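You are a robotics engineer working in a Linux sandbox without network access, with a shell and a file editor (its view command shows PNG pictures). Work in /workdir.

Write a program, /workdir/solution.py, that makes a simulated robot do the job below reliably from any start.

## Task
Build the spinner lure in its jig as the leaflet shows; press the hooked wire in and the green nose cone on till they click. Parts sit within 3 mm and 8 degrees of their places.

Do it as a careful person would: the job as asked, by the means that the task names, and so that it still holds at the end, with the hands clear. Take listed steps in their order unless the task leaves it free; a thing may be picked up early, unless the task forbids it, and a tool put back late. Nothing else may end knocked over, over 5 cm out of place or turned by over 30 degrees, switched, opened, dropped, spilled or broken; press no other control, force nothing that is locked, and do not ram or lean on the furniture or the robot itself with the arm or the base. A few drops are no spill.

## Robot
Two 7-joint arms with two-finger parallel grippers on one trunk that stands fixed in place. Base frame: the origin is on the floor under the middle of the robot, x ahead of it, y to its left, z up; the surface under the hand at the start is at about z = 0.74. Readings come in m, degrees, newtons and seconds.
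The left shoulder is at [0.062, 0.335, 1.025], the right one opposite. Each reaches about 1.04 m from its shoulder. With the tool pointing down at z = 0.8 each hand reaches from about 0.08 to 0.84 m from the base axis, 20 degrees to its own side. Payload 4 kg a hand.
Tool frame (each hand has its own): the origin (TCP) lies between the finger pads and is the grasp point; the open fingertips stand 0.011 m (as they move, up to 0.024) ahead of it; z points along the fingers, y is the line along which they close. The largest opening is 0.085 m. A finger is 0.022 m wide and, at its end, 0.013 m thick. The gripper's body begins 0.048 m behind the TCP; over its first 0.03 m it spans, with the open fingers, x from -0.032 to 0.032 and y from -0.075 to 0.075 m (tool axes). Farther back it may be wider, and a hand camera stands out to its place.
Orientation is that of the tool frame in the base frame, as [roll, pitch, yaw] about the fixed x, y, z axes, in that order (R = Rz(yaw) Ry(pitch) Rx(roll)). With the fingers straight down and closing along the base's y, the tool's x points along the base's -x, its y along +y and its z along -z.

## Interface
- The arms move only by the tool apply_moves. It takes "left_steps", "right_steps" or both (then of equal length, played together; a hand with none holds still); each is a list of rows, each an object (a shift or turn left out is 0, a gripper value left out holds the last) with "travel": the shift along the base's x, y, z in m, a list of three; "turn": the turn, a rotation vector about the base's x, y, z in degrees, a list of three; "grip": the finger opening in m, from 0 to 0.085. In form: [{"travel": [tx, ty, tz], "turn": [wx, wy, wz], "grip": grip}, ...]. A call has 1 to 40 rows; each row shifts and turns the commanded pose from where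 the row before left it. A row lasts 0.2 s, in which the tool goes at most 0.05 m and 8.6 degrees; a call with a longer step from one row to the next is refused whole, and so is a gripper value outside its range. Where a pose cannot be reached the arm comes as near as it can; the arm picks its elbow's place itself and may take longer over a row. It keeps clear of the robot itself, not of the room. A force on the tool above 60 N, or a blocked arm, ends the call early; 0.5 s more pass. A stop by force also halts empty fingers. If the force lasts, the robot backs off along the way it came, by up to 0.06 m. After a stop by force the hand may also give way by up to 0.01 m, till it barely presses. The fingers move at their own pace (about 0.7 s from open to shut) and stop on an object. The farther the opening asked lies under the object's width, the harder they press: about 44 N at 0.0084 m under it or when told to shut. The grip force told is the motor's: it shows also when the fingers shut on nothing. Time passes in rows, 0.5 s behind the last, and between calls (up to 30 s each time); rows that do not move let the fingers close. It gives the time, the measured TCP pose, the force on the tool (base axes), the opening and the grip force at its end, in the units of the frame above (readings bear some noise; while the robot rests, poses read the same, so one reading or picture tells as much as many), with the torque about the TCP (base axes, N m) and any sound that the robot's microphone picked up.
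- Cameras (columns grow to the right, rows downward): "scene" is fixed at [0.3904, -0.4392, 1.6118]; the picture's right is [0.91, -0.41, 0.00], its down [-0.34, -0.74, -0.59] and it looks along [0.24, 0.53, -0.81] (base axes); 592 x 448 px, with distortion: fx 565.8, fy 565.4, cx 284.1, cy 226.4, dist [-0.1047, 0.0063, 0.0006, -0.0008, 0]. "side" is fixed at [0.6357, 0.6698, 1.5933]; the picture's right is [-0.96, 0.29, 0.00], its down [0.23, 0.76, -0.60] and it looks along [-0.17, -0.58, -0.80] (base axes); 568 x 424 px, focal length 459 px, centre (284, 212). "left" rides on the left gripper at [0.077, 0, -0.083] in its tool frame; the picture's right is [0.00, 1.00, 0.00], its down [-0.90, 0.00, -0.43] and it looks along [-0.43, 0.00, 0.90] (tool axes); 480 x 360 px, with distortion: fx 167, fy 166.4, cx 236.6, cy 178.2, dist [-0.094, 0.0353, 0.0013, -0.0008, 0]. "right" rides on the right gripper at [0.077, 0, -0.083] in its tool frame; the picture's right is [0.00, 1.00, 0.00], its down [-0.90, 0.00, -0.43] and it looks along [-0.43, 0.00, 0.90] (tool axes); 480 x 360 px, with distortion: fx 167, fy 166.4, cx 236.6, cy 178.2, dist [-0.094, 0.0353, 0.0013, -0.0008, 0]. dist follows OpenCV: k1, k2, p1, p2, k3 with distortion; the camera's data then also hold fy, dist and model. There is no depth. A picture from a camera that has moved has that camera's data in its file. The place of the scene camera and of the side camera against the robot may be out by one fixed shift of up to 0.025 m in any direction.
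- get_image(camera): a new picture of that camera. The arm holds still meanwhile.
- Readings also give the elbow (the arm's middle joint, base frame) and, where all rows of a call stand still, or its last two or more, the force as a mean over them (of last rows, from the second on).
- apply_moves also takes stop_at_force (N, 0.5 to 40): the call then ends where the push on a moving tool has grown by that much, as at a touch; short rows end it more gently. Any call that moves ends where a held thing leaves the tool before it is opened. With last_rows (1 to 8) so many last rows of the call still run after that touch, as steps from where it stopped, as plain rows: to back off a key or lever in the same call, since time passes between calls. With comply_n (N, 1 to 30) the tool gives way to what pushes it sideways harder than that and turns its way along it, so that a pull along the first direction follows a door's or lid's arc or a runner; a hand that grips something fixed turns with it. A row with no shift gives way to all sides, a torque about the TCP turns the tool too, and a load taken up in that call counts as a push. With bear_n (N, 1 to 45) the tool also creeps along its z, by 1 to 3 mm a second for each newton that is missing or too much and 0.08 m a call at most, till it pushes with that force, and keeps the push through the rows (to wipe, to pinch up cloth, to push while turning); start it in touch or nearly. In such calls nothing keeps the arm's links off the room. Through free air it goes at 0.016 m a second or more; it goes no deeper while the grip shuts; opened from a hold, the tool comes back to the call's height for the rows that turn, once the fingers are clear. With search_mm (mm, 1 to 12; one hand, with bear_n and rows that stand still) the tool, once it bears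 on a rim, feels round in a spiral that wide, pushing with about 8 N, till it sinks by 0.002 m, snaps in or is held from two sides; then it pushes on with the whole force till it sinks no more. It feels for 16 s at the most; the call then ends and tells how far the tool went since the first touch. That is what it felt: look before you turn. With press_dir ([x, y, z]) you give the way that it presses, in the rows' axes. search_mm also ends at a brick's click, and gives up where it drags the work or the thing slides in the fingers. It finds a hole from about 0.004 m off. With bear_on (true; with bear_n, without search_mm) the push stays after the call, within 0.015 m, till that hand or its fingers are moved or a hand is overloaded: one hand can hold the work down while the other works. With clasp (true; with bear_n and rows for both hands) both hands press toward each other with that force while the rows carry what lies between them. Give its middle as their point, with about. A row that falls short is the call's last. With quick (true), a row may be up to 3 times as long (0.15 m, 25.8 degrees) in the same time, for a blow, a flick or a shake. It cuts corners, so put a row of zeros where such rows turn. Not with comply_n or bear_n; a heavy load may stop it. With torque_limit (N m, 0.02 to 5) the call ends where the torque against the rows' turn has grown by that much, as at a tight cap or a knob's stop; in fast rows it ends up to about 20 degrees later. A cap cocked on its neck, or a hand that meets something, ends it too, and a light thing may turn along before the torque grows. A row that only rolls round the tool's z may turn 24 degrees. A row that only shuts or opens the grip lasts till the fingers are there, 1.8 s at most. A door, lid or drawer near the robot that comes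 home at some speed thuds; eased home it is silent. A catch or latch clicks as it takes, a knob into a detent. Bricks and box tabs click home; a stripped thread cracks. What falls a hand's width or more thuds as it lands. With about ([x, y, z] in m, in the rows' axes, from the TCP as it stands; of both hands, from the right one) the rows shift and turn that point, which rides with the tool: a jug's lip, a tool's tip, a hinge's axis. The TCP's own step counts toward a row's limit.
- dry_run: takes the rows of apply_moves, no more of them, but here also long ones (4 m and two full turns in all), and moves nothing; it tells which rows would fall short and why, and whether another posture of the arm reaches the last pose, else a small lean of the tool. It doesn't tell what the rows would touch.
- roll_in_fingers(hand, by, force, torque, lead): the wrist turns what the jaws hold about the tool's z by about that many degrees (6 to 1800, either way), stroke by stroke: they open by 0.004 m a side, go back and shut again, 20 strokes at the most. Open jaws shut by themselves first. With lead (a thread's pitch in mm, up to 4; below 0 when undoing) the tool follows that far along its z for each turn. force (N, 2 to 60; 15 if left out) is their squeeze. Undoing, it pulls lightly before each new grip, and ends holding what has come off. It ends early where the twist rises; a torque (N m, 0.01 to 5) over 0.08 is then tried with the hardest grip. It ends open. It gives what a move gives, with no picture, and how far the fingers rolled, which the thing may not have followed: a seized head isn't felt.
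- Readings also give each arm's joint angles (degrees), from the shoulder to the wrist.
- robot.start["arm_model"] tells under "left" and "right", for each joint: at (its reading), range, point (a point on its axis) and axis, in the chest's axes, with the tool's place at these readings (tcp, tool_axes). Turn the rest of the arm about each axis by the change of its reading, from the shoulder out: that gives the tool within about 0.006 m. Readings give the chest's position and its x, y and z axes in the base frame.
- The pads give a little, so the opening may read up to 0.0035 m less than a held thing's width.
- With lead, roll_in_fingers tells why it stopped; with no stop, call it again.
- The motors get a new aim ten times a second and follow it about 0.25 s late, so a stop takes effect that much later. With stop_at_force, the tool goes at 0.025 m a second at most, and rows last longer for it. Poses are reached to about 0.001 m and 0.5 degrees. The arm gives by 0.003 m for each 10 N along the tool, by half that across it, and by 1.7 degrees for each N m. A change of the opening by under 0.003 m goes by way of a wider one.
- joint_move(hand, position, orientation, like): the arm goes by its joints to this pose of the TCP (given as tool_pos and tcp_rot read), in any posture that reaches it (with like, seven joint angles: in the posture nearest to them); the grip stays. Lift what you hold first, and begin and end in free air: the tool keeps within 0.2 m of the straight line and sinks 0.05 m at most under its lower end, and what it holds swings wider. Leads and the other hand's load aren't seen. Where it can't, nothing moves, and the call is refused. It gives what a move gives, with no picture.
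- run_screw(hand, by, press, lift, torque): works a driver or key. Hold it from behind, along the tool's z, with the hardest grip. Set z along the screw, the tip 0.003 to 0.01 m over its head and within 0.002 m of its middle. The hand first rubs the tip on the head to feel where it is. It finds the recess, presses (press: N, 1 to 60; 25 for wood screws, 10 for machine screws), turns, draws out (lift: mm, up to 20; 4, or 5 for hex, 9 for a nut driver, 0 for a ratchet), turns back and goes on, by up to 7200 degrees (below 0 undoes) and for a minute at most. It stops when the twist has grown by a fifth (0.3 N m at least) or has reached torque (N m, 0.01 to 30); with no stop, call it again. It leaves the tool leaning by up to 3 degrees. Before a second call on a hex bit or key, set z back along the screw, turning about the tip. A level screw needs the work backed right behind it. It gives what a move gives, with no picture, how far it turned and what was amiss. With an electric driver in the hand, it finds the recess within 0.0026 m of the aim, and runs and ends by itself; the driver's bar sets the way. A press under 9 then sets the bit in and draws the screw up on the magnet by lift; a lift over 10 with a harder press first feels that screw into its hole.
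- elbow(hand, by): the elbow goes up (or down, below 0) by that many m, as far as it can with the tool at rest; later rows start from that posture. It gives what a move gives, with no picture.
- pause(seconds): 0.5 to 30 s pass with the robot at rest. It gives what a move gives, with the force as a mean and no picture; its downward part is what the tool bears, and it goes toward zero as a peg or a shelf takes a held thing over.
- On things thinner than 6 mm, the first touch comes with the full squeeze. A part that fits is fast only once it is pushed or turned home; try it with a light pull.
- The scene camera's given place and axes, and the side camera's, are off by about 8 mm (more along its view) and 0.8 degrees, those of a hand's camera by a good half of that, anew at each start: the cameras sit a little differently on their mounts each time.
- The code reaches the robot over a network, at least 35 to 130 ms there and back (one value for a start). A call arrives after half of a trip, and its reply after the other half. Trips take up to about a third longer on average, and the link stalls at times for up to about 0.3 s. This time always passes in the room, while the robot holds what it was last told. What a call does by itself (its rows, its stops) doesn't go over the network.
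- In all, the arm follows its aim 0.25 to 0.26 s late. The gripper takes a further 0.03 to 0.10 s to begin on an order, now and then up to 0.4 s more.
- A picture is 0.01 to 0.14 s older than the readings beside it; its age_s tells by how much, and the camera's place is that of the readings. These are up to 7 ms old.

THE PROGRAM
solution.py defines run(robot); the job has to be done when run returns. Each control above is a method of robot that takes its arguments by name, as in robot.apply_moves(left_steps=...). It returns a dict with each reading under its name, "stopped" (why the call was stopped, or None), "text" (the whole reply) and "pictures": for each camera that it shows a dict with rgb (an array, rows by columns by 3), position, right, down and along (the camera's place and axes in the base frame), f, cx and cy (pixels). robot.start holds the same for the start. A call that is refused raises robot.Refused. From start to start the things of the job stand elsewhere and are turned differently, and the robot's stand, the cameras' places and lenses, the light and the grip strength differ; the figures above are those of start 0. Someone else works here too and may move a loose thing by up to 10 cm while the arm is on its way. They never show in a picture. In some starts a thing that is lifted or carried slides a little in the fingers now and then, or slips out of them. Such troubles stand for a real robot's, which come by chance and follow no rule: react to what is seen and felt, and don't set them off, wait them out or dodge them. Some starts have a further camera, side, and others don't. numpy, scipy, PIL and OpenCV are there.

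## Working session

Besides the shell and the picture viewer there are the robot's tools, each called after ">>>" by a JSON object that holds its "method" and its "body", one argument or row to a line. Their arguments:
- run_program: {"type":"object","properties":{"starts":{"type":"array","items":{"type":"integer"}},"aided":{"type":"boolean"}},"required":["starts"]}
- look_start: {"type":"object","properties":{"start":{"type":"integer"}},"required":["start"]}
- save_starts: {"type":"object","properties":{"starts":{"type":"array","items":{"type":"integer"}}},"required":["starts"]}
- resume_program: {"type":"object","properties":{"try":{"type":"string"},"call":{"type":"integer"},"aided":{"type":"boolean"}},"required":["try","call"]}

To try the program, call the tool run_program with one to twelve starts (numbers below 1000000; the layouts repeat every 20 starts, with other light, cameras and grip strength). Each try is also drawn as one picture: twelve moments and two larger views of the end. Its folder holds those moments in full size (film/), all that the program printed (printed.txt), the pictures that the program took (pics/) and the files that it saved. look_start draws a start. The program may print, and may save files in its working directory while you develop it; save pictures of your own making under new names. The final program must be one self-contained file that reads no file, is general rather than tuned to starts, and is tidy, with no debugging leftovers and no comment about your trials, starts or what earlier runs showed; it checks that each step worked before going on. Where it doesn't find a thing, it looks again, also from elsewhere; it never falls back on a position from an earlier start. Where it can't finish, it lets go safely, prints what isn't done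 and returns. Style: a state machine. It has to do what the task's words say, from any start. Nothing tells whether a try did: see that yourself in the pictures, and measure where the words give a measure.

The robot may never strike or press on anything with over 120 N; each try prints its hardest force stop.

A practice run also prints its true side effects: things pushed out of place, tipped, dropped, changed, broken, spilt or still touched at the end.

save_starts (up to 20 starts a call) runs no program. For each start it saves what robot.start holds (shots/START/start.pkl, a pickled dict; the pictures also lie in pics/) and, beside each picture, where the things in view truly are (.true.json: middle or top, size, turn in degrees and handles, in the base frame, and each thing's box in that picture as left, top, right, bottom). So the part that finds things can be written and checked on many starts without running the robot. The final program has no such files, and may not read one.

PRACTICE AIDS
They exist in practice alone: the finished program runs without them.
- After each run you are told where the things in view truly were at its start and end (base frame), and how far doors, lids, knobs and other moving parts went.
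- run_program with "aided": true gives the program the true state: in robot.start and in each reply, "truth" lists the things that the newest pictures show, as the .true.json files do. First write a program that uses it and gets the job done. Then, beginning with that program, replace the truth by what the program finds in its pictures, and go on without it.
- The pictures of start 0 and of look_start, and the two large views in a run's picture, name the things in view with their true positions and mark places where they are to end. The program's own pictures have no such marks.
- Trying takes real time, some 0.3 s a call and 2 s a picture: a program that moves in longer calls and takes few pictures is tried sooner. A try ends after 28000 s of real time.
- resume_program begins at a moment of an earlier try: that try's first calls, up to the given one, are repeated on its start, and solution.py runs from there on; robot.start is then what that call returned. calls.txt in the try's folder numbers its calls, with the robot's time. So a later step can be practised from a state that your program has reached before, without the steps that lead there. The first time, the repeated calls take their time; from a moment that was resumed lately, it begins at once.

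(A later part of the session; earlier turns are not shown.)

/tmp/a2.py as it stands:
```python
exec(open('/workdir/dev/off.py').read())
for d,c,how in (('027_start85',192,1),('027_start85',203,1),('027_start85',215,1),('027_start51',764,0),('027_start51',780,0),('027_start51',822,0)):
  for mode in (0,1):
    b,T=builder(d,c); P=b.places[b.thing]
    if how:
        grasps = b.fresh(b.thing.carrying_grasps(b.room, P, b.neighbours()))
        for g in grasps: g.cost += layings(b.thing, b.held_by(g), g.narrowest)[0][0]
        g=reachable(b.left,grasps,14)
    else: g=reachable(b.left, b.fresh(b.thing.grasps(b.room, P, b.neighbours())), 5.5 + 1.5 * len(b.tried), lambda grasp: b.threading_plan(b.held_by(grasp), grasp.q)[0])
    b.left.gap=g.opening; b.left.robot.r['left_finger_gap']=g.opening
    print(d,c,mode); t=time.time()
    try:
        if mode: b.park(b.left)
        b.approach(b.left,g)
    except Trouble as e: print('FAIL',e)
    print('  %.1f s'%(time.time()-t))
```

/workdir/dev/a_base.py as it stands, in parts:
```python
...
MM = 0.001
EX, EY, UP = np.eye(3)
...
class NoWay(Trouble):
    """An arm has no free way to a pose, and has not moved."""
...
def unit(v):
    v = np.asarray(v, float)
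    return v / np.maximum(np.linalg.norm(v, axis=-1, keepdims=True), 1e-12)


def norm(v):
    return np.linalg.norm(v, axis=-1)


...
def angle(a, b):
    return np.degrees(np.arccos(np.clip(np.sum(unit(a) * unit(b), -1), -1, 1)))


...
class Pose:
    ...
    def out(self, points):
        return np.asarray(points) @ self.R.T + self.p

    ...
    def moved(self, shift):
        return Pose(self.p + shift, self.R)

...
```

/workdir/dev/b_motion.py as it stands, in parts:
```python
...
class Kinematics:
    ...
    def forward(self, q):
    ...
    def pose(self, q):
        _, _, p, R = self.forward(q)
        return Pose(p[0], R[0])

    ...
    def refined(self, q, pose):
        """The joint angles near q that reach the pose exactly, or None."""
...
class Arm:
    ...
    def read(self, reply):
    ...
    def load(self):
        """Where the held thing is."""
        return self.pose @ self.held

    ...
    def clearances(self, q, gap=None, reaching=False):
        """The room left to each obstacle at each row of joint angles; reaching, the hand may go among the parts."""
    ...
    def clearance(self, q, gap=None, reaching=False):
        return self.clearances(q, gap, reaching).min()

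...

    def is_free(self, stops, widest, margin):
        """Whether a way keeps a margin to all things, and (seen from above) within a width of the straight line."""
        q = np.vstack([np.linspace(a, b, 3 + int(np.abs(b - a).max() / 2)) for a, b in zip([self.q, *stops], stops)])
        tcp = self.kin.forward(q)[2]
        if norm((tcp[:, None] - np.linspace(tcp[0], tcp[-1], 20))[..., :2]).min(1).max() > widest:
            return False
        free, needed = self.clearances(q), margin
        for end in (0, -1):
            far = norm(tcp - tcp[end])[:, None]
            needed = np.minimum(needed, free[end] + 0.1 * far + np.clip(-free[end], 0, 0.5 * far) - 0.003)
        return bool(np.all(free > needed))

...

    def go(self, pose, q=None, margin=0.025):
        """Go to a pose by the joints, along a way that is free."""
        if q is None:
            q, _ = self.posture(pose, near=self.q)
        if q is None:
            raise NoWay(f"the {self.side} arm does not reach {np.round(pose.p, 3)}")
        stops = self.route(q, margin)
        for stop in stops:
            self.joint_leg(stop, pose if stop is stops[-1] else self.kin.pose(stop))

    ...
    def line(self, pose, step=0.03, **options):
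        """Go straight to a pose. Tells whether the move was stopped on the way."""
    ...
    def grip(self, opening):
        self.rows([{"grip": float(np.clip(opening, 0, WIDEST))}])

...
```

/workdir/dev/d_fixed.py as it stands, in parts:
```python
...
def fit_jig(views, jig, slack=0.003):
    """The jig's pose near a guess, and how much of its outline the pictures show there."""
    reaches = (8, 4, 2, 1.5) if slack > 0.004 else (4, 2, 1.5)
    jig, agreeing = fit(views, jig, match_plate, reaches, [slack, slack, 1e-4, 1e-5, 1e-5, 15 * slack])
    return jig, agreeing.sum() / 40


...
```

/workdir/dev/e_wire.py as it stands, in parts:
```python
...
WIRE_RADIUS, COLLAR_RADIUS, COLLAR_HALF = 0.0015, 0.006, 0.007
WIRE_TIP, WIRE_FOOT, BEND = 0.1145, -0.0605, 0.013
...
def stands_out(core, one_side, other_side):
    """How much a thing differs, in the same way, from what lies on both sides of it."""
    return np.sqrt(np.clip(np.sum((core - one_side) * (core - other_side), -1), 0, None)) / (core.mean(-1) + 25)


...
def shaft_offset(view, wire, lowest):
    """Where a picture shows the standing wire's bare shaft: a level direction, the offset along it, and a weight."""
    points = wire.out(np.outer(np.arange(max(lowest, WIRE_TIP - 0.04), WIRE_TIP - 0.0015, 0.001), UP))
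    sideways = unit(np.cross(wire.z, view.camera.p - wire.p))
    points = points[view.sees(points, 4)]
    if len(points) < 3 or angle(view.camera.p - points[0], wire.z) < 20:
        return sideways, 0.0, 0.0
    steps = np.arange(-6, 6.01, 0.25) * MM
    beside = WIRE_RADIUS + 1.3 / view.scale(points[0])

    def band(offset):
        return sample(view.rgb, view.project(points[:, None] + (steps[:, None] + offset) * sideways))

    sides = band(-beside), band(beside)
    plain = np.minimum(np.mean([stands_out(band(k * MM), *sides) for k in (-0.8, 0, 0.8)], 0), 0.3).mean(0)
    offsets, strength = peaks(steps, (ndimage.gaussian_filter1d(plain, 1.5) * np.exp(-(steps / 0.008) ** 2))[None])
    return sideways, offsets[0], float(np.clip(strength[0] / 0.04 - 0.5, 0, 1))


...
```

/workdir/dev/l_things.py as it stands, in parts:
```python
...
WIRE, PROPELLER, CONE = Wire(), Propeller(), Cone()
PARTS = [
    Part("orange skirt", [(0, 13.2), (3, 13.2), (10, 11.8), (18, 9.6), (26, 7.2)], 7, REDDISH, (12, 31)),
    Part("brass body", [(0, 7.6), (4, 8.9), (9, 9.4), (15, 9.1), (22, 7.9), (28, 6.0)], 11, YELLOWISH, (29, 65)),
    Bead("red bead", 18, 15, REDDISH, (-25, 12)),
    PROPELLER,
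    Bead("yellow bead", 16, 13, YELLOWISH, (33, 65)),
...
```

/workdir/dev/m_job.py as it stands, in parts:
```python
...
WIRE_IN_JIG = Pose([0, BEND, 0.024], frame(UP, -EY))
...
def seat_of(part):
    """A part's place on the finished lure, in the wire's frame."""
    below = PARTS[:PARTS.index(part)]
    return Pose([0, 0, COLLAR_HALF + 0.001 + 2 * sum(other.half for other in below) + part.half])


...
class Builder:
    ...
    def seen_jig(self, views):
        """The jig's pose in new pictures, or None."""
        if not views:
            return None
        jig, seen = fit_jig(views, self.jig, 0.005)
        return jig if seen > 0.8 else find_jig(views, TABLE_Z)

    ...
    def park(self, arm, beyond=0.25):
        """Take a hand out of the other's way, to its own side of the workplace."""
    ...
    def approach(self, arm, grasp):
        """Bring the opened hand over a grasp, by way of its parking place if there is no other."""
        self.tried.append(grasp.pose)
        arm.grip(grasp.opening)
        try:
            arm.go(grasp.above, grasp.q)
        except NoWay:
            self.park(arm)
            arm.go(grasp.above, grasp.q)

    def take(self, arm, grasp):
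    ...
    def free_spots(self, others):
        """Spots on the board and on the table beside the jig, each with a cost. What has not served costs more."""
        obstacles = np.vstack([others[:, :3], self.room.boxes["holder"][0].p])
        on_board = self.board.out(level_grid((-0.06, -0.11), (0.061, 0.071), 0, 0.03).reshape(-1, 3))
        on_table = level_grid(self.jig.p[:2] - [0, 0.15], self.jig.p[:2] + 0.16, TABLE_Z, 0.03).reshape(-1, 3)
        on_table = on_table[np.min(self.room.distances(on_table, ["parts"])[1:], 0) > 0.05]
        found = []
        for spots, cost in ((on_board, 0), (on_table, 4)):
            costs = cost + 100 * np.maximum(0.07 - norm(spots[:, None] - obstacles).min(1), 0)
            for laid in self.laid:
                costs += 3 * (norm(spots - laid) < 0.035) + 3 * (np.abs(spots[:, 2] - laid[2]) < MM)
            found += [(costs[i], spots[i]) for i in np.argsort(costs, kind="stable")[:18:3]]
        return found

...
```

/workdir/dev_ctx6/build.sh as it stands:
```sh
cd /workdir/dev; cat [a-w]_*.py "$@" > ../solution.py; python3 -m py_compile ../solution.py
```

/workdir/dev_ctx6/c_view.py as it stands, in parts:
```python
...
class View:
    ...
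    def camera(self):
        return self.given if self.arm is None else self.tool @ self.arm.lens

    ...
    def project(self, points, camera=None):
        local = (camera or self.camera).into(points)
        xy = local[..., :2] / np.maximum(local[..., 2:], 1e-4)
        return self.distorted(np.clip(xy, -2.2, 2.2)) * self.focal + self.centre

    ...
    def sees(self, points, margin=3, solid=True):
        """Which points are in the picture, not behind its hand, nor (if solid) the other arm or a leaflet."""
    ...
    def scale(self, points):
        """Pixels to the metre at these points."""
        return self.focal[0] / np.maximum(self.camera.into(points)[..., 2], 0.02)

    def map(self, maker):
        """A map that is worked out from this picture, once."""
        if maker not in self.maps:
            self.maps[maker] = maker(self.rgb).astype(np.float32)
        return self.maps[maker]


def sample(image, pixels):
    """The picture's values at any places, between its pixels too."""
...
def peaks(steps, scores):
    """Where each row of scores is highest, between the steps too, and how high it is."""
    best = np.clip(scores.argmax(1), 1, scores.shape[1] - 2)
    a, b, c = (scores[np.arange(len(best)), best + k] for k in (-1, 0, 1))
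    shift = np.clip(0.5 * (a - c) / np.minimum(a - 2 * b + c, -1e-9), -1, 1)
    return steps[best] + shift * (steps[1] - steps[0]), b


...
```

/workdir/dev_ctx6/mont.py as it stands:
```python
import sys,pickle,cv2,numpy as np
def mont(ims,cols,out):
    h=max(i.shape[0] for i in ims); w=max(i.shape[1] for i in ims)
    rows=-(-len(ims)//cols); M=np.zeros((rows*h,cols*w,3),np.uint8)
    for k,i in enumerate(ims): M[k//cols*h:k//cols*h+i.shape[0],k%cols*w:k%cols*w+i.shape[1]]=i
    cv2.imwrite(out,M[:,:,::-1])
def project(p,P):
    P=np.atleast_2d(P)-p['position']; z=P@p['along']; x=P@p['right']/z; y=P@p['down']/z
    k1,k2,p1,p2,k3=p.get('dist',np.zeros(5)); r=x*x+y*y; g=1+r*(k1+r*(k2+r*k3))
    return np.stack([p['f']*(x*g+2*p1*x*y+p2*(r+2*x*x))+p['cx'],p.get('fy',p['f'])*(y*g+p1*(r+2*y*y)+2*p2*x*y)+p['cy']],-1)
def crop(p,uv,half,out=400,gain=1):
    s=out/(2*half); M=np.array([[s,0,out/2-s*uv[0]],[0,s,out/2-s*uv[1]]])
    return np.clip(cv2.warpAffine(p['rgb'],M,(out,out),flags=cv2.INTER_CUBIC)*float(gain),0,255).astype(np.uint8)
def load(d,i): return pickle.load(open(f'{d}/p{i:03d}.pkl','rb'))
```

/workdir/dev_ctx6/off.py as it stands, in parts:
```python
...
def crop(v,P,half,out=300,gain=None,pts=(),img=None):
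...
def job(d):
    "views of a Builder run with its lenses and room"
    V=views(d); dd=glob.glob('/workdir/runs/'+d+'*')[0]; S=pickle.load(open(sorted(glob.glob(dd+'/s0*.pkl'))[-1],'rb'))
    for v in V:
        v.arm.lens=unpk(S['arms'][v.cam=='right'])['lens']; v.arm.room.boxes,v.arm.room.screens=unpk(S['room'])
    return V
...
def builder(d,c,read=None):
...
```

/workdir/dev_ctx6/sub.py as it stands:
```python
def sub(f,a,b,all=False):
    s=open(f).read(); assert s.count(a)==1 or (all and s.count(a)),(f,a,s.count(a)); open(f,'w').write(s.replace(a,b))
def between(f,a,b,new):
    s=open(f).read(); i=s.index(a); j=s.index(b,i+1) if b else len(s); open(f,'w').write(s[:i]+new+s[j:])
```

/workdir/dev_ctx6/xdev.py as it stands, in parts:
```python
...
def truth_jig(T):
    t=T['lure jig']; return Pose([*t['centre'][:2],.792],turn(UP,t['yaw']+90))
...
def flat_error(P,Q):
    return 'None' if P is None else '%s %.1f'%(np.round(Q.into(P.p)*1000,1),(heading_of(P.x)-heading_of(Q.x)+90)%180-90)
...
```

```bash
cd /workdir/dev; cat > /tmp/e.py <<'E'
exec(open('/workdir/dev/sub.py').read())
between('b_motion.py','    def is_free(self, stops','    def go(self, pose, q=None','''    def is_free(self, way, goal, margin, widest=np.inf):
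        """Whether a piece of the way to a goal keeps a margin to all things, and within a width of the straight line.

        Near the way's ends the margin is no more than the room that there is.
        """
        q = np.vstack([self.q, goal] + [np.linspace(a, b, 3 + int(np.abs(b - a).max() / 2)) for a, b in zip(way, way[1:])])
        tcp = self.kin.forward(q)[2]
        if norm((tcp[:, None] - np.linspace(tcp[0], tcp[1], 20))[..., :2]).min(1).max() > widest:
            return False
        free, needed = self.clearances(q), margin
        for end in (0, 1):
            far = norm(tcp - tcp[end])[:, None]
            needed = np.minimum(needed, free[end] + 0.1 * far + np.clip(-free[end], 0, 0.5 * far) - 0.003)
        return bool(np.all(free > needed))

    def detours(self, goal):
        """Lists of joint angles to pass through on the way to a goal, the plainest first."""
        start, end = self.kin.pose(self.q).p, self.kin.pose(goal).p

        def via(share, rise, back):
            q, place = self.q + share * (goal - self.q), start + share * (end - start)
            axes, inward = self.kin.pose(q).R, unit((self.kin.shoulder - place) * [1, 1, 0]) * (self.thing is None)
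            return self.kin.refined(q, Pose(place + rise * (UP + 0.4 * inward) - back * axes[:, 2], axes))

        yield []
        for room in (0, 0.04, 0.08, 0.14, 0.22):
            for shares in ([0.5], [0], [1], [0, 1], [0.25, 0.5, 0.75], [0, 0.25, 0.5, 0.75, 1]):
                for back in (0, room):
                    stops = [via(share, room - back, back) for share in shares]
                    if all(q is not None for q in stops):
                        yield stops

    def explore(self, goal, margin):
        """Grow trees of free joint moves from here and from the goal. Gives the way by which they meet, or None."""
        random, trees = np.random.default_rng(0), ([[self.q]], [[goal]])
        for step in range(1500):
            tree, other = trees[step % 2], trees[1 - step % 2]
            way = tree[random.integers(len(tree))]
            q = np.clip(way[-1] + random.normal(0, random.choice([4, 10, 25]), 7), self.kin.low + 8, self.kin.high - 8)
            if self.clearance(q) > 0 and self.is_free([way[-1], q], goal, margin):
                tree.append([*way, q])
                rest = min(other, key=lambda rest: norm(rest[-1] - q))
                if self.is_free([q, rest[-1]], goal, margin):
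                    return [*way, q, *rest[::-1]][::-1 if step % 2 else 1]
        return None

    def route(self, goal, margin):
        """Joint angles to pass through on a free way to the goal. A load is not swung wide if that can be helped."""
        for widest in (np.inf,) if self.thing is None else (0.05, np.inf):
            for stops in self.detours(goal):
                if self.is_free([self.q, *stops, goal], goal, margin, widest):
                    return [*stops, goal]
        for margin in (margin, 0.01):
            way, stops = self.explore(goal, margin), []
            while way and len(way) > 1:
                skip = next((i for i in range(len(way) - 1, 1, -1) if self.is_free([way[0], way[i]], goal, margin)), 1)
                way = way[skip:]
                stops.append(way[0])
            if stops:
                return stops
        raise NoWay(f"the {self.side} arm has no free way")

''')
sub('m_job.py','''        """Bring the opened hand over a grasp, by way of its parking place if there is no other."""
        self.tried.append(grasp.pose)
        arm.grip(grasp.opening)
        try:
            arm.go(grasp.above, grasp.q)
        except NoWay:
            self.park(arm)
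            arm.go(grasp.above, grasp.q)
''','''        """Bring the opened hand over a grasp."""
        self.tried.append(grasp.pose)
        arm.grip(grasp.opening)
        arm.go(grasp.above, grasp.q)
''')
sub('m_job.py','''        for spots, cost in ((on_board, 0), (on_table, 4)):''','''        for spots, cost in ((on_board, 0), (on_table, 10 * norm(on_table - self.board.p) + 1.5)):''')
E
cat sub.py; python3 /tmp/e.py; python3 /tmp/a2.py | grep -v rows
```

```text
def sub(f,a,b,all=False):
    s=open(f).read(); assert s.count(a)==1 or (all and s.count(a)),(f,a,s.count(a)); open(f,'w').write(s.replace(a,b))
def between(f,a,b,new):
    s=open(f).read(); i=s.index(a); j=s.index(b,i+1) if b else len(s); open(f,'w').write(s[:i]+new+s[j:])
027_start85 192 0
   jm left [0.567 0.145 0.924] [  31.   27.   -7.  113. -108.  -35. -144.]
   jm left [ 0.4   -0.024  0.941] [ 45.  15.   1. 120. -12.  14. -60.]
   jm left [0.496 0.232 1.13 ] [ 59.   4.   9. 127.  84.  63.  23.]
   jm left [ 0.328 -0.064  0.817] [ 60.  49. -33. 116.  87.  69.  25.]
  1.8 s
027_start85 192 1
   jm left [0.369 0.193 0.903] [ -22.   33.  -71.  117. -138.  -60. -131.]
   jm left [0.38  0.445 1.   ] [ -90.   48.  -99.  106. -149.  -74. -124.]
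   jm left [0.622 0.631 1.228] [ -94.   57.  -98.   86. -153.  -30.  -97.]
   jm left [0.759 0.302 1.191] [-57.  52. -83.  93. -99.  -6. -70.]
   jm left [ 0.507 -0.103  1.088] [-20.  47. -69. 101. -44.  18. -43.]
   jm left [ 0.203 -0.065  0.876] [ 16.  42. -54. 108.  10.  42. -15.]
   jm left [0.219 0.012 0.832] [ 35.  39. -46. 112.  37.  54.  -1.]
   jm left [ 0.291 -0.002  0.871] [ 53.  37. -39. 116.  64.  66.  12.]
   jm left [ 0.328 -0.064  0.817] [ 60.  49. -33. 116.  87.  69.  25.]
  1.2 s
027_start85 203 0
   jm left [0.563 0.147 0.911] [  24.   29.  -18.  114. -101.  -40. -146.]
   jm left [ 0.395 -0.034  0.935] [ 42.  17.  -4. 121.  -8.  11. -61.]
   jm left [0.495 0.231 1.129] [ 60.   4.   9. 127.  84.  63.  23.]
   jm left [ 0.326 -0.064  0.816] [ 61.  49. -33. 116.  87.  69.  24.]
  1.8 s
027_start85 203 1
   jm left [0.369 0.192 0.904] [ -23.   36.  -76.  118. -134.  -62. -135.]
   jm left [0.38  0.445 1.   ] [ -90.   48.  -99.  106. -149.  -74. -124.]
   jm left [0.622 0.631 1.228] [ -94.   57.  -98.   86. -153.  -30.  -97.]
   jm left [0.759 0.301 1.19 ] [-57.  52. -83.  93. -99.  -6. -70.]
   jm left [ 0.506 -0.104  1.088] [-20.  47. -69. 101. -45.  18. -43.]
   jm left [ 0.201 -0.065  0.876] [ 17.  42. -54. 108.  10.  42. -15.]
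   jm left [0.217 0.013 0.832] [ 35.  39. -46. 112.  37.  54.  -2.]
   jm left [ 0.289 -0.002  0.87 ] [ 54.  37. -39. 116.  64.  66.  12.]
   jm left [ 0.326 -0.064  0.816] [ 61.  49. -33. 116.  87.  69.  24.]
  1.2 s
027_start85 215 0
   jm left [0.565 0.144 0.923] [  31.   26.   -7.  114. -106.  -33. -143.]
   jm left [ 0.719 -0.076  1.152] [  43.   33.   -1.   76. -103.  -33. -144.]
   jm left [ 0.288 -0.278  0.937] [ 48.  35. -20.  96. -20.  16. -66.]
   jm left [ 0.19  -0.092  0.837] [ 51.  36. -29. 106.  22.  41. -27.]
   jm left [ 0.289 -0.002  0.87 ] [ 54.  37. -39. 116.  64.  66.  12.]
   jm left [ 0.326 -0.064  0.816] [ 61.  49. -33. 116.  87.  69.  24.]
  1.5 s
027_start85 215 1
   jm left [0.369 0.193 0.904] [ -22.   33.  -71.  118. -138.  -60. -131.]
   jm left [0.38  0.445 1.   ] [ -90.   48.  -99.  106. -149.  -74. -124.]
   jm left [0.622 0.631 1.228] [ -94.   57.  -98.   86. -153.  -30.  -97.]
   jm left [0.759 0.301 1.19 ] [-57.  52. -83.  93. -99.  -6. -70.]
   jm left [ 0.506 -0.104  1.088] [-20.  47. -69. 101. -45.  18. -43.]
   jm left [ 0.201 -0.065  0.876] [ 17.  42. -54. 108.  10.  42. -15.]
   jm left [0.217 0.013 0.832] [ 35.  39. -46. 112.  37.  54.  -2.]
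   jm left [ 0.289 -0.002  0.87 ] [ 54.  37. -39. 116.  64.  66.  12.]
   jm left [ 0.326 -0.064  0.816] [ 61.  49. -33. 116.  87.  69.  24.]
  1.1 s
027_start51 764 0
   jm left [ 0.468 -0.367  1.09 ] [ 31.  59. -32.  42. -38.  58.  70.]
   jm left [ 0.441 -0.325  0.817] [ 38.  71. -25.  41. -15.  60.  83.]
  0.9 s
027_start51 764 1
   jm left [ 0.394 -0.373  0.852] [ 64.  61. -18.  50.  39.  52. -64.]
   jm left [0.549 0.107 1.181] [-26.  14. -61.  83.  14.  56.  12.]
   jm left [0.357 0.352 0.935] [-116.  -32. -104.  115.  -12.   60.   88.]
   jm left [0.38  0.357 1.   ] [-88.  25. -85. 113.   7.  59.  71.]
   jm left [0.58  0.07  1.096] [-28.  42. -59.  77. -15.  59.  71.]
   jm left [ 0.468 -0.367  1.09 ] [ 31.  59. -32.  42. -38.  58.  70.]
   jm left [ 0.441 -0.325  0.817] [ 38.  71. -25.  41. -15.  60.  83.]
  3.1 s
027_start51 780 0
   jm left [ 0.469 -0.367  1.091] [ 31.  59. -32.  41. -38.  58.  70.]
   jm left [ 0.443 -0.325  0.817] [ 38.  72. -25.  41. -15.  60.  83.]
  1.0 s
027_start51 780 1
   jm left [ 0.319 -0.281  0.945] [ 64.  55. -19.  40.  21.  86. -76.]
   jm left [ 0.322 -0.112  0.994] [ 28.  34. -42.  80.  12.  69. -55.]
   jm left [0.322 0.053 1.042] [-28.  17. -71. 104.  -5.  60.  -9.]
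   jm left [0.32  0.208 1.091] [-122.   12. -128.  110.  -16.   72.   48.]
   jm left [0.324 0.352 1.14 ] [-125.   19. -118.   98.   -3.   86.   76.]
   jm left [0.38  0.357 1.   ] [-88.  25. -85. 113.   7.  59.  71.]
   jm left [0.581 0.07  1.097] [-28.  42. -59.  77. -15.  59.  70.]
   jm left [ 0.469 -0.367  1.091] [ 31.  59. -32.  41. -38.  58.  70.]
   jm left [ 0.443 -0.325  0.817] [ 38.  72. -25.  41. -15.  60.  83.]
  1.9 s
027_start51 822 0
   jm left [ 0.47  -0.366  1.086] [ 31.  57. -32.  46. -38.  54.  68.]
   jm left [ 0.442 -0.324  0.817] [ 38.  70. -26.  45. -15.  56.  81.]
  1.0 s
027_start51 822 1
   jm left [ 0.32  -0.282  0.951] [ 65.  55. -16.  38.  19.  87. -75.]
   jm left [ 0.323 -0.113  0.998] [ 29.  33. -39.  79.  10.  70. -55.]
   jm left [0.322 0.052 1.045] [-27.  16. -69. 104.  -7.  61.  -8.]
   jm left [0.32  0.208 1.093] [-123.   12. -128.  110.  -17.   73.   48.]
   jm left [0.324 0.352 1.14 ] [-125.   19. -118.   98.   -3.   86.   76.]
   jm left [0.38  0.357 1.   ] [-88.  25. -85. 113.   7.  59.  71.]
   jm left [0.577 0.067 1.092] [-29.  41. -59.  79. -15.  57.  70.]
   jm left [ 0.47  -0.366  1.086] [ 31.  57. -32.  46. -38.  54.  68.]
   jm left [ 0.442 -0.324  0.817] [ 38.  70. -26.  45. -15.  56.  81.]
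  1.9 s
```

```bash
cd /workdir/dev; cat > /tmp/a3.py <<'E'
exec(open('/workdir/dev/off.py').read())
V=job('027_start89'); W=[v for v in V if v.i in (77,78,79)]
b,T=builder('027_start89',397)
jig=b.seen_jig(W); print(flat_error(jig,truth_jig(T)))
wire=jig@WIRE_IN_JIG
lo=seat_of(CONE).p[2]-CONE.half+.002
ims=[]
for v in W:
    print(v.cam,shaft_offset(v,wire,lo))
    ims.append(crop(v,wire.out([0,0,WIRE_TIP]),.03,330,pts=[wire.out([[0,0,WIRE_TIP],[0,0,lo]])]))
cv2.imwrite('/tmp/m.png',np.hstack(ims)[...,::-1])
E
python3 /tmp/a3.py; cd ../runs;  grep " shaft " 02[0-7]*/log.txt | sed 's/[][]/ /g' | awk '{x=$4; y=$5; d=sqrt(x*x+y*y); if(d>1.5) print}'
```

```text
[ 0.1 -0.2  0. ] 0.1
right (array([ 0.9744,  0.2249, -0.    ]), np.float64(-0.00011555424069012562), 1.0)
right (array([ 0.888 , -0.4598, -0.    ]), np.float64(0.0025905564470667646), 1.0)
left (array([-0.6388,  0.7693,  0.    ]), 0.0, 0.0)
020_start44/log.txt:  shaft 3   1.1 -1.1 -0.   dir 2.3 tilt 0.0 roll 0
021_start55/log.txt:  shaft 3  -0.5 -4.9  0.   dir 0.8 tilt 0.0 roll 0
023_start65/log.txt:  shaft 3   1.8 -7.   0.   dir 1.0 tilt 0.0 roll 0
023_start65/log.txt:  shaft 3   1.7 -5.9  0.   dir 1.3 tilt 0.0 roll -0
023_start65/log.txt:  shaft 3   2.  -5.1  0.   dir 1.3 tilt 0.0 roll -0
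023_start65/log.txt:  shaft 3   1.3 -6.4  0.   dir 1.3 tilt 0.0 roll -0
023_start65/log.txt:  shaft 3   1.7 -5.5  0.   dir 1.4 tilt 0.0 roll -0
023_start65/log.txt:  shaft 3   1.5 -4.3  0.   dir 1.1 tilt 0.0 roll -0
023_start65/log.txt:  shaft 3   2. -7.  0.  dir 1.4 tilt 0.0 roll -0
023_start65/log.txt:  shaft 3   1.5 -6.4  0.   dir 1.4 tilt 0.0 roll -0
023_start65/log.txt:  shaft 3   1.5 -6.7  0.   dir 1.2 tilt 0.0 roll -0
023_start65/log.txt:  shaft 3   1.2 -5.9  0.   dir 1.2 tilt 0.0 roll -0
026_start51/log.txt:  shaft 2   0.6 -2.2 -0.   dir 0.8 tilt 0.0 roll 0
026_start51/log.txt:  shaft 2   1.4 -3.3 -0.   dir 0.9 tilt 0.0 roll 0
026_start51/log.txt:  shaft 2   1.3 -2.8 -0.   dir 0.8 tilt 0.0 roll 0
026_start87/log.txt:  shaft 3   0.  -1.8  0.1  dir 0.4 tilt 0.0 roll 0
027_start89/log.txt:  shaft 3   1.  -3.5  0.   dir 0.1 tilt 0.0 roll 0
```

View /tmp/m.png

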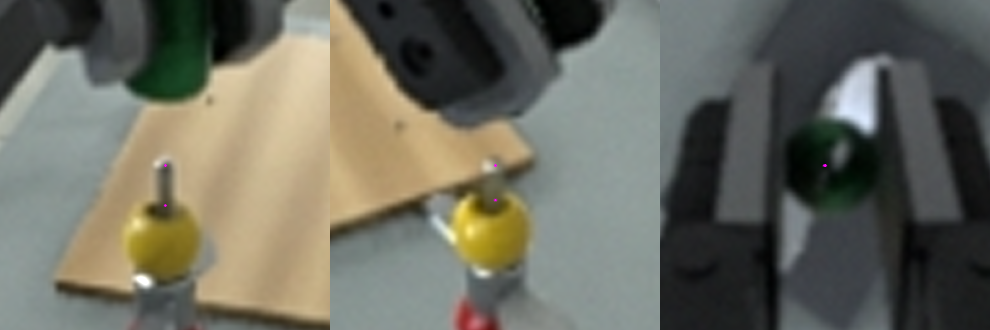

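```bash
cd /workdir/dev; cat > /tmp/a4.py <<'E'
exec(open('/workdir/dev/off.py').read())
def curve(view, wire, lowest):
    points = wire.out(np.outer(np.arange(max(lowest, WIRE_TIP - 0.04), WIRE_TIP - 0.0015, 0.001), UP))
    sideways = unit(np.cross(wire.z, view.camera.p - wire.p))
    points = points[view.sees(points, 4)]
    steps = np.arange(-6, 6.01, 0.25) * MM
    if len(points) < 3 or angle(view.camera.p - points[0], wire.z) < 20: return sideways, steps*0
    beside = WIRE_RADIUS + 1.3 / view.scale(points[0])
    def band(offset): return sample(view.rgb, view.project(points[:, None] + (steps[:, None] + offset) * sideways))
    sides = band(-beside), band(beside)
    plain = np.minimum(np.mean([stands_out(band(k * MM), *sides) for k in (-0.8, 0, 0.8)], 0), 0.3).mean(0)
    return sideways, ndimage.gaussian_filter1d(plain, 1.5)
out=[]
for d in sorted(glob.glob('/workdir/runs/02[3467]_start*')):
    d=os.path.basename(d)
    try: V=job(d)
    except Exception as e: print(d,e); continue
    for part in PARTS:
        W=[v for v in V if v.tag=='thread:'+part.name]
        grp=[]
        for v in W:
            grp.append(v)
            if v.cam=='left':
                T=v.truth; J=truth_jig(T); jig,seen=fit_jig(grp,J.moved([.001,-.001,0]),0.005)
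                wire=jig@WIRE_IN_JIG; lo=seat_of(part).p[2]-part.half+.002
                out.append((d,part.name,seen,wire.p,wire.out([.011,0,.027])-T['hooked wire']['centre'],[curve(u,wire,lo) for u in grp]))
                grp=[]
    del V
pickle.dump(out,open('/tmp/shaft.pkl','wb')); print(len(out))
E
time python3 /tmp/a4.py; cat > /tmp/a5.py <<'E'
exec(open('/workdir/dev/off.py').read())
D=pickle.load(open('/tmp/shaft.pkl','rb')); steps = np.arange(-6, 6.01, 0.25) * MM
def est(cur,width,reg):
    ways=[];offs=[];ws=[]
    for s,c in cur:
        o,st=peaks(steps,(c*np.exp(-(steps/width)**2))[None]); ways.append(s); offs.append(o[0]); ws.append(np.clip(st[0]/.04-.5,0,1))
    ways,offs,ws=map(np.array,(ways,offs,ws)); w=ways.T*ws
    return np.linalg.solve(w@ways+reg*np.eye(3),w@offs)
print('seen<.8',sum(x[2]<.8 for x in D))
D=[x for x in D if x[2]>.8]
for width,reg in ((1,1e6),(.008,.05),(.004,.05),(.003,.05),(.002,.05),(.003,.2),(.002,.2),(.002,.5),(.0015,.3)):
    E=np.array([norm((x[4]+est(x[5],width,reg))[:2]) for x in D])*1000
    print(width,reg,'rms %.2f'%np.sqrt((E**2).mean()),np.round(np.sort(E)[::-1][:14],1),'med %.2f'%np.median(E))
for x in D:
    if norm(x[4][:2])>.0013: print(x[0],x[1],np.round(x[4]*1000,1),np.round(est(x[5],.008,.05)*1000,1),np.round(est(x[5],.002,.2)*1000,1))
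E
python3 /tmp/a5.py
```

```text
125
seen<.8 0
1 1000000.0 rms 0.98 [3.6 2.9 1.9 1.8 1.7 1.6 1.6 1.6 1.5 1.5 1.4 1.4 1.4 1.4] med 0.77
0.008 0.05 rms 0.88 [3.7 3.4 2.8 1.8 1.7 1.4 1.4 1.4 1.3 1.3 1.3 1.3 1.2 1.2] med 0.55
0.004 0.05 rms 0.86 [3.5 3.3 2.8 1.7 1.4 1.4 1.4 1.4 1.3 1.3 1.3 1.2 1.2 1.2] med 0.57
0.003 0.05 rms 0.82 [3.5 2.8 1.8 1.5 1.4 1.4 1.4 1.3 1.3 1.3 1.2 1.2 1.2 1.2] med 0.58
0.002 0.05 rms 0.84 [3.5 2.8 1.8 1.5 1.5 1.4 1.4 1.4 1.3 1.3 1.2 1.2 1.2 1.1] med 0.62
0.003 0.2 rms 0.83 [3.5 2.8 1.8 1.5 1.5 1.4 1.4 1.4 1.3 1.3 1.3 1.1 1.1 1.1] med 0.60
0.002 0.2 rms 0.86 [3.5 2.8 1.8 1.5 1.5 1.4 1.4 1.4 1.4 1.3 1.3 1.3 1.3 1.1] med 0.65
0.002 0.5 rms 0.89 [3.5 2.9 1.8 1.5 1.5 1.4 1.4 1.4 1.4 1.4 1.3 1.3 1.3 1.2] med 0.69
0.0015 0.3 rms 0.89 [3.5 2.9 1.8 1.5 1.5 1.5 1.4 1.4 1.4 1.4 1.3 1.3 1.3 1.2] med 0.71
024_start73 yellow bead [-0.3 -1.4  0. ] [-0.1  0.4 -0. ] [-0.   0.1 -0. ]
024_start79 yellow bead [ 0.2 -1.4 -0. ] [ 0.   0.3 -0. ] [ 0.  0. -0.]
024_start79 nose cone [ 0.2 -1.4 -0. ] [-0.1  0.2 -0. ] [-0.  0. -0.]
026_start51 yellow bead [ 0.1 -1.3 -0. ] [-0.3  1.1 -0. ] [-0.1  0.3 -0. ]
026_start51 yellow bead [ 0.4 -1.7  0. ] [ 0.1  0.1 -0. ] [ 0.  0. -0.]
026_start51 yellow bead [ 0.7 -3.5 -0. ] [ 0.7  0.3 -0. ] [ 0.3  0.2 -0. ]
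026_start51 yellow bead [ 0.8 -2.8  0. ] [ 0.5  0.2 -0. ] [ 0.2  0.1 -0. ]
026_start70 nose cone [ 0.8 -1.2  0. ] [-0.3  0.9  0. ] [-0.1  0.3  0. ]
027_start51 yellow bead [ 0.9 -1.1  0. ] [0.1 0.  0. ] [0. 0. 0.]
027_start51 yellow bead [ 0.8 -1.   0. ] [-0.1 -0.   0. ] [-0. -0.  0.]
027_start88 orange skirt [1.3 1.  0. ] [-1.  -0.8 -0. ] [-0.5 -0.4 -0. ]
027_start88 brass body [1.3 0.8 0. ] [-0.7 -0.4  0. ] [-0.3 -0.1  0. ]
027_start88 red bead [1.4 0.6 0. ] [-1. -1. -0.] [-0.5 -0.5 -0. ]
027_start88 yellow bead [1.1 0.7 0. ] [-1.  -0.7 -0. ] [-0.4 -0.4 -0. ]
027_start88 nose cone [1.5 1.1 0. ] [-0.9 -1.8 -0. ] [-0.4 -0.6 -0. ]
027_start90 yellow bead [ 1.1 -1.1  0. ] [-0.1  0.3  0. ] [-0.   0.1  0. ]
027_start90 nose cone [ 1.  -1.1  0. ] [-0.   0.1  0. ] [0. 0. 0.]
real	0m20.040s
user	0m15.425s
sys	0m4.231s
```

```bash
cd /workdir/dev; cat > /tmp/e.py <<'E'
exec(open('/workdir/dev/sub.py').read())
sub('e_wire.py','np.exp(-(steps / 0.008) ** 2)','np.exp(-(steps / 0.0033) ** 2)')
E
python3 /tmp/e.py; sh build.sh xdev.py xjob.py && echo ok; rm -rf /workdir/dev_ctx7; cp -r /workdir/dev /workdir/dev_ctx7; df -h /workdir | tail -1; du -sh /workdir/runs; sed -n 1,8p ../runs/027_start91/log.txt | cut -c1-400; sed -n 8,16p ../runs/027_start91/log.txt | cut -c1-200
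```

```text
ok
/dev/vda        252G  6.0G   76G   8% /
4.5G	/workdir/runs
find_workplace:hooked wire c0 p0 t0 cpu0
  board [-5.  0.  0.] 0.0 jig [-6.4 -1.7 -0. ] 3.2 leaflets [array([0.81, 0.04, 0.83]), array([ 0.82, -0.83,  0.83])]
calibrate_hands:hooked wire c6 p4 t7 cpu7
  places(5) hook [ 1.  -0.2 -3.7] dir -2.2 tilt 2.6 roll -5 | oran [-0.5  0.5  0.3] tilt 0/0 | bras [-0.1  0.4  0.9] tilt 0/0 | red  [0.1 0.5 1.4] tilt 0/4 | prop [-0.9  0.6  2.1] yaw 2 tilt 6/0 | yell None | nose [-0.1  0.1  0.7] tilt 0/0 yaw -36
  board [-0.1  0.2  0. ] 0.1 holder [0.055 0.105 0.017] [7, 5]
locate:hooked wire c25 p12 t51 cpu22
  at [-0.1  0.4 -4.4] dir 0.2 tilt 1.0 roll -3 pick
pick:hooked wire c32 p14 t81 cpu23
pick:hooked wire c32 p14 t81 cpu23
set_aside:hooked wire c32 p14 t81 cpu24
  !! the fingers have no way to the hooked wire
recover:hooked wire c34 p14 t90 cpu24
locate:hooked wire c34 p14 t90 cpu24
  at [ 0.2 -0.6 -2.4] dir -0.3 tilt -0.0 roll -10 pick
pick:hooked wire c39 p16 t100 cpu25
  grasp l cost 1.9 open 19/3 head -159 tilt 0 [-21.9   0.   19.8]
  gap 2.6 [-0.3  0.1  1.1]
```

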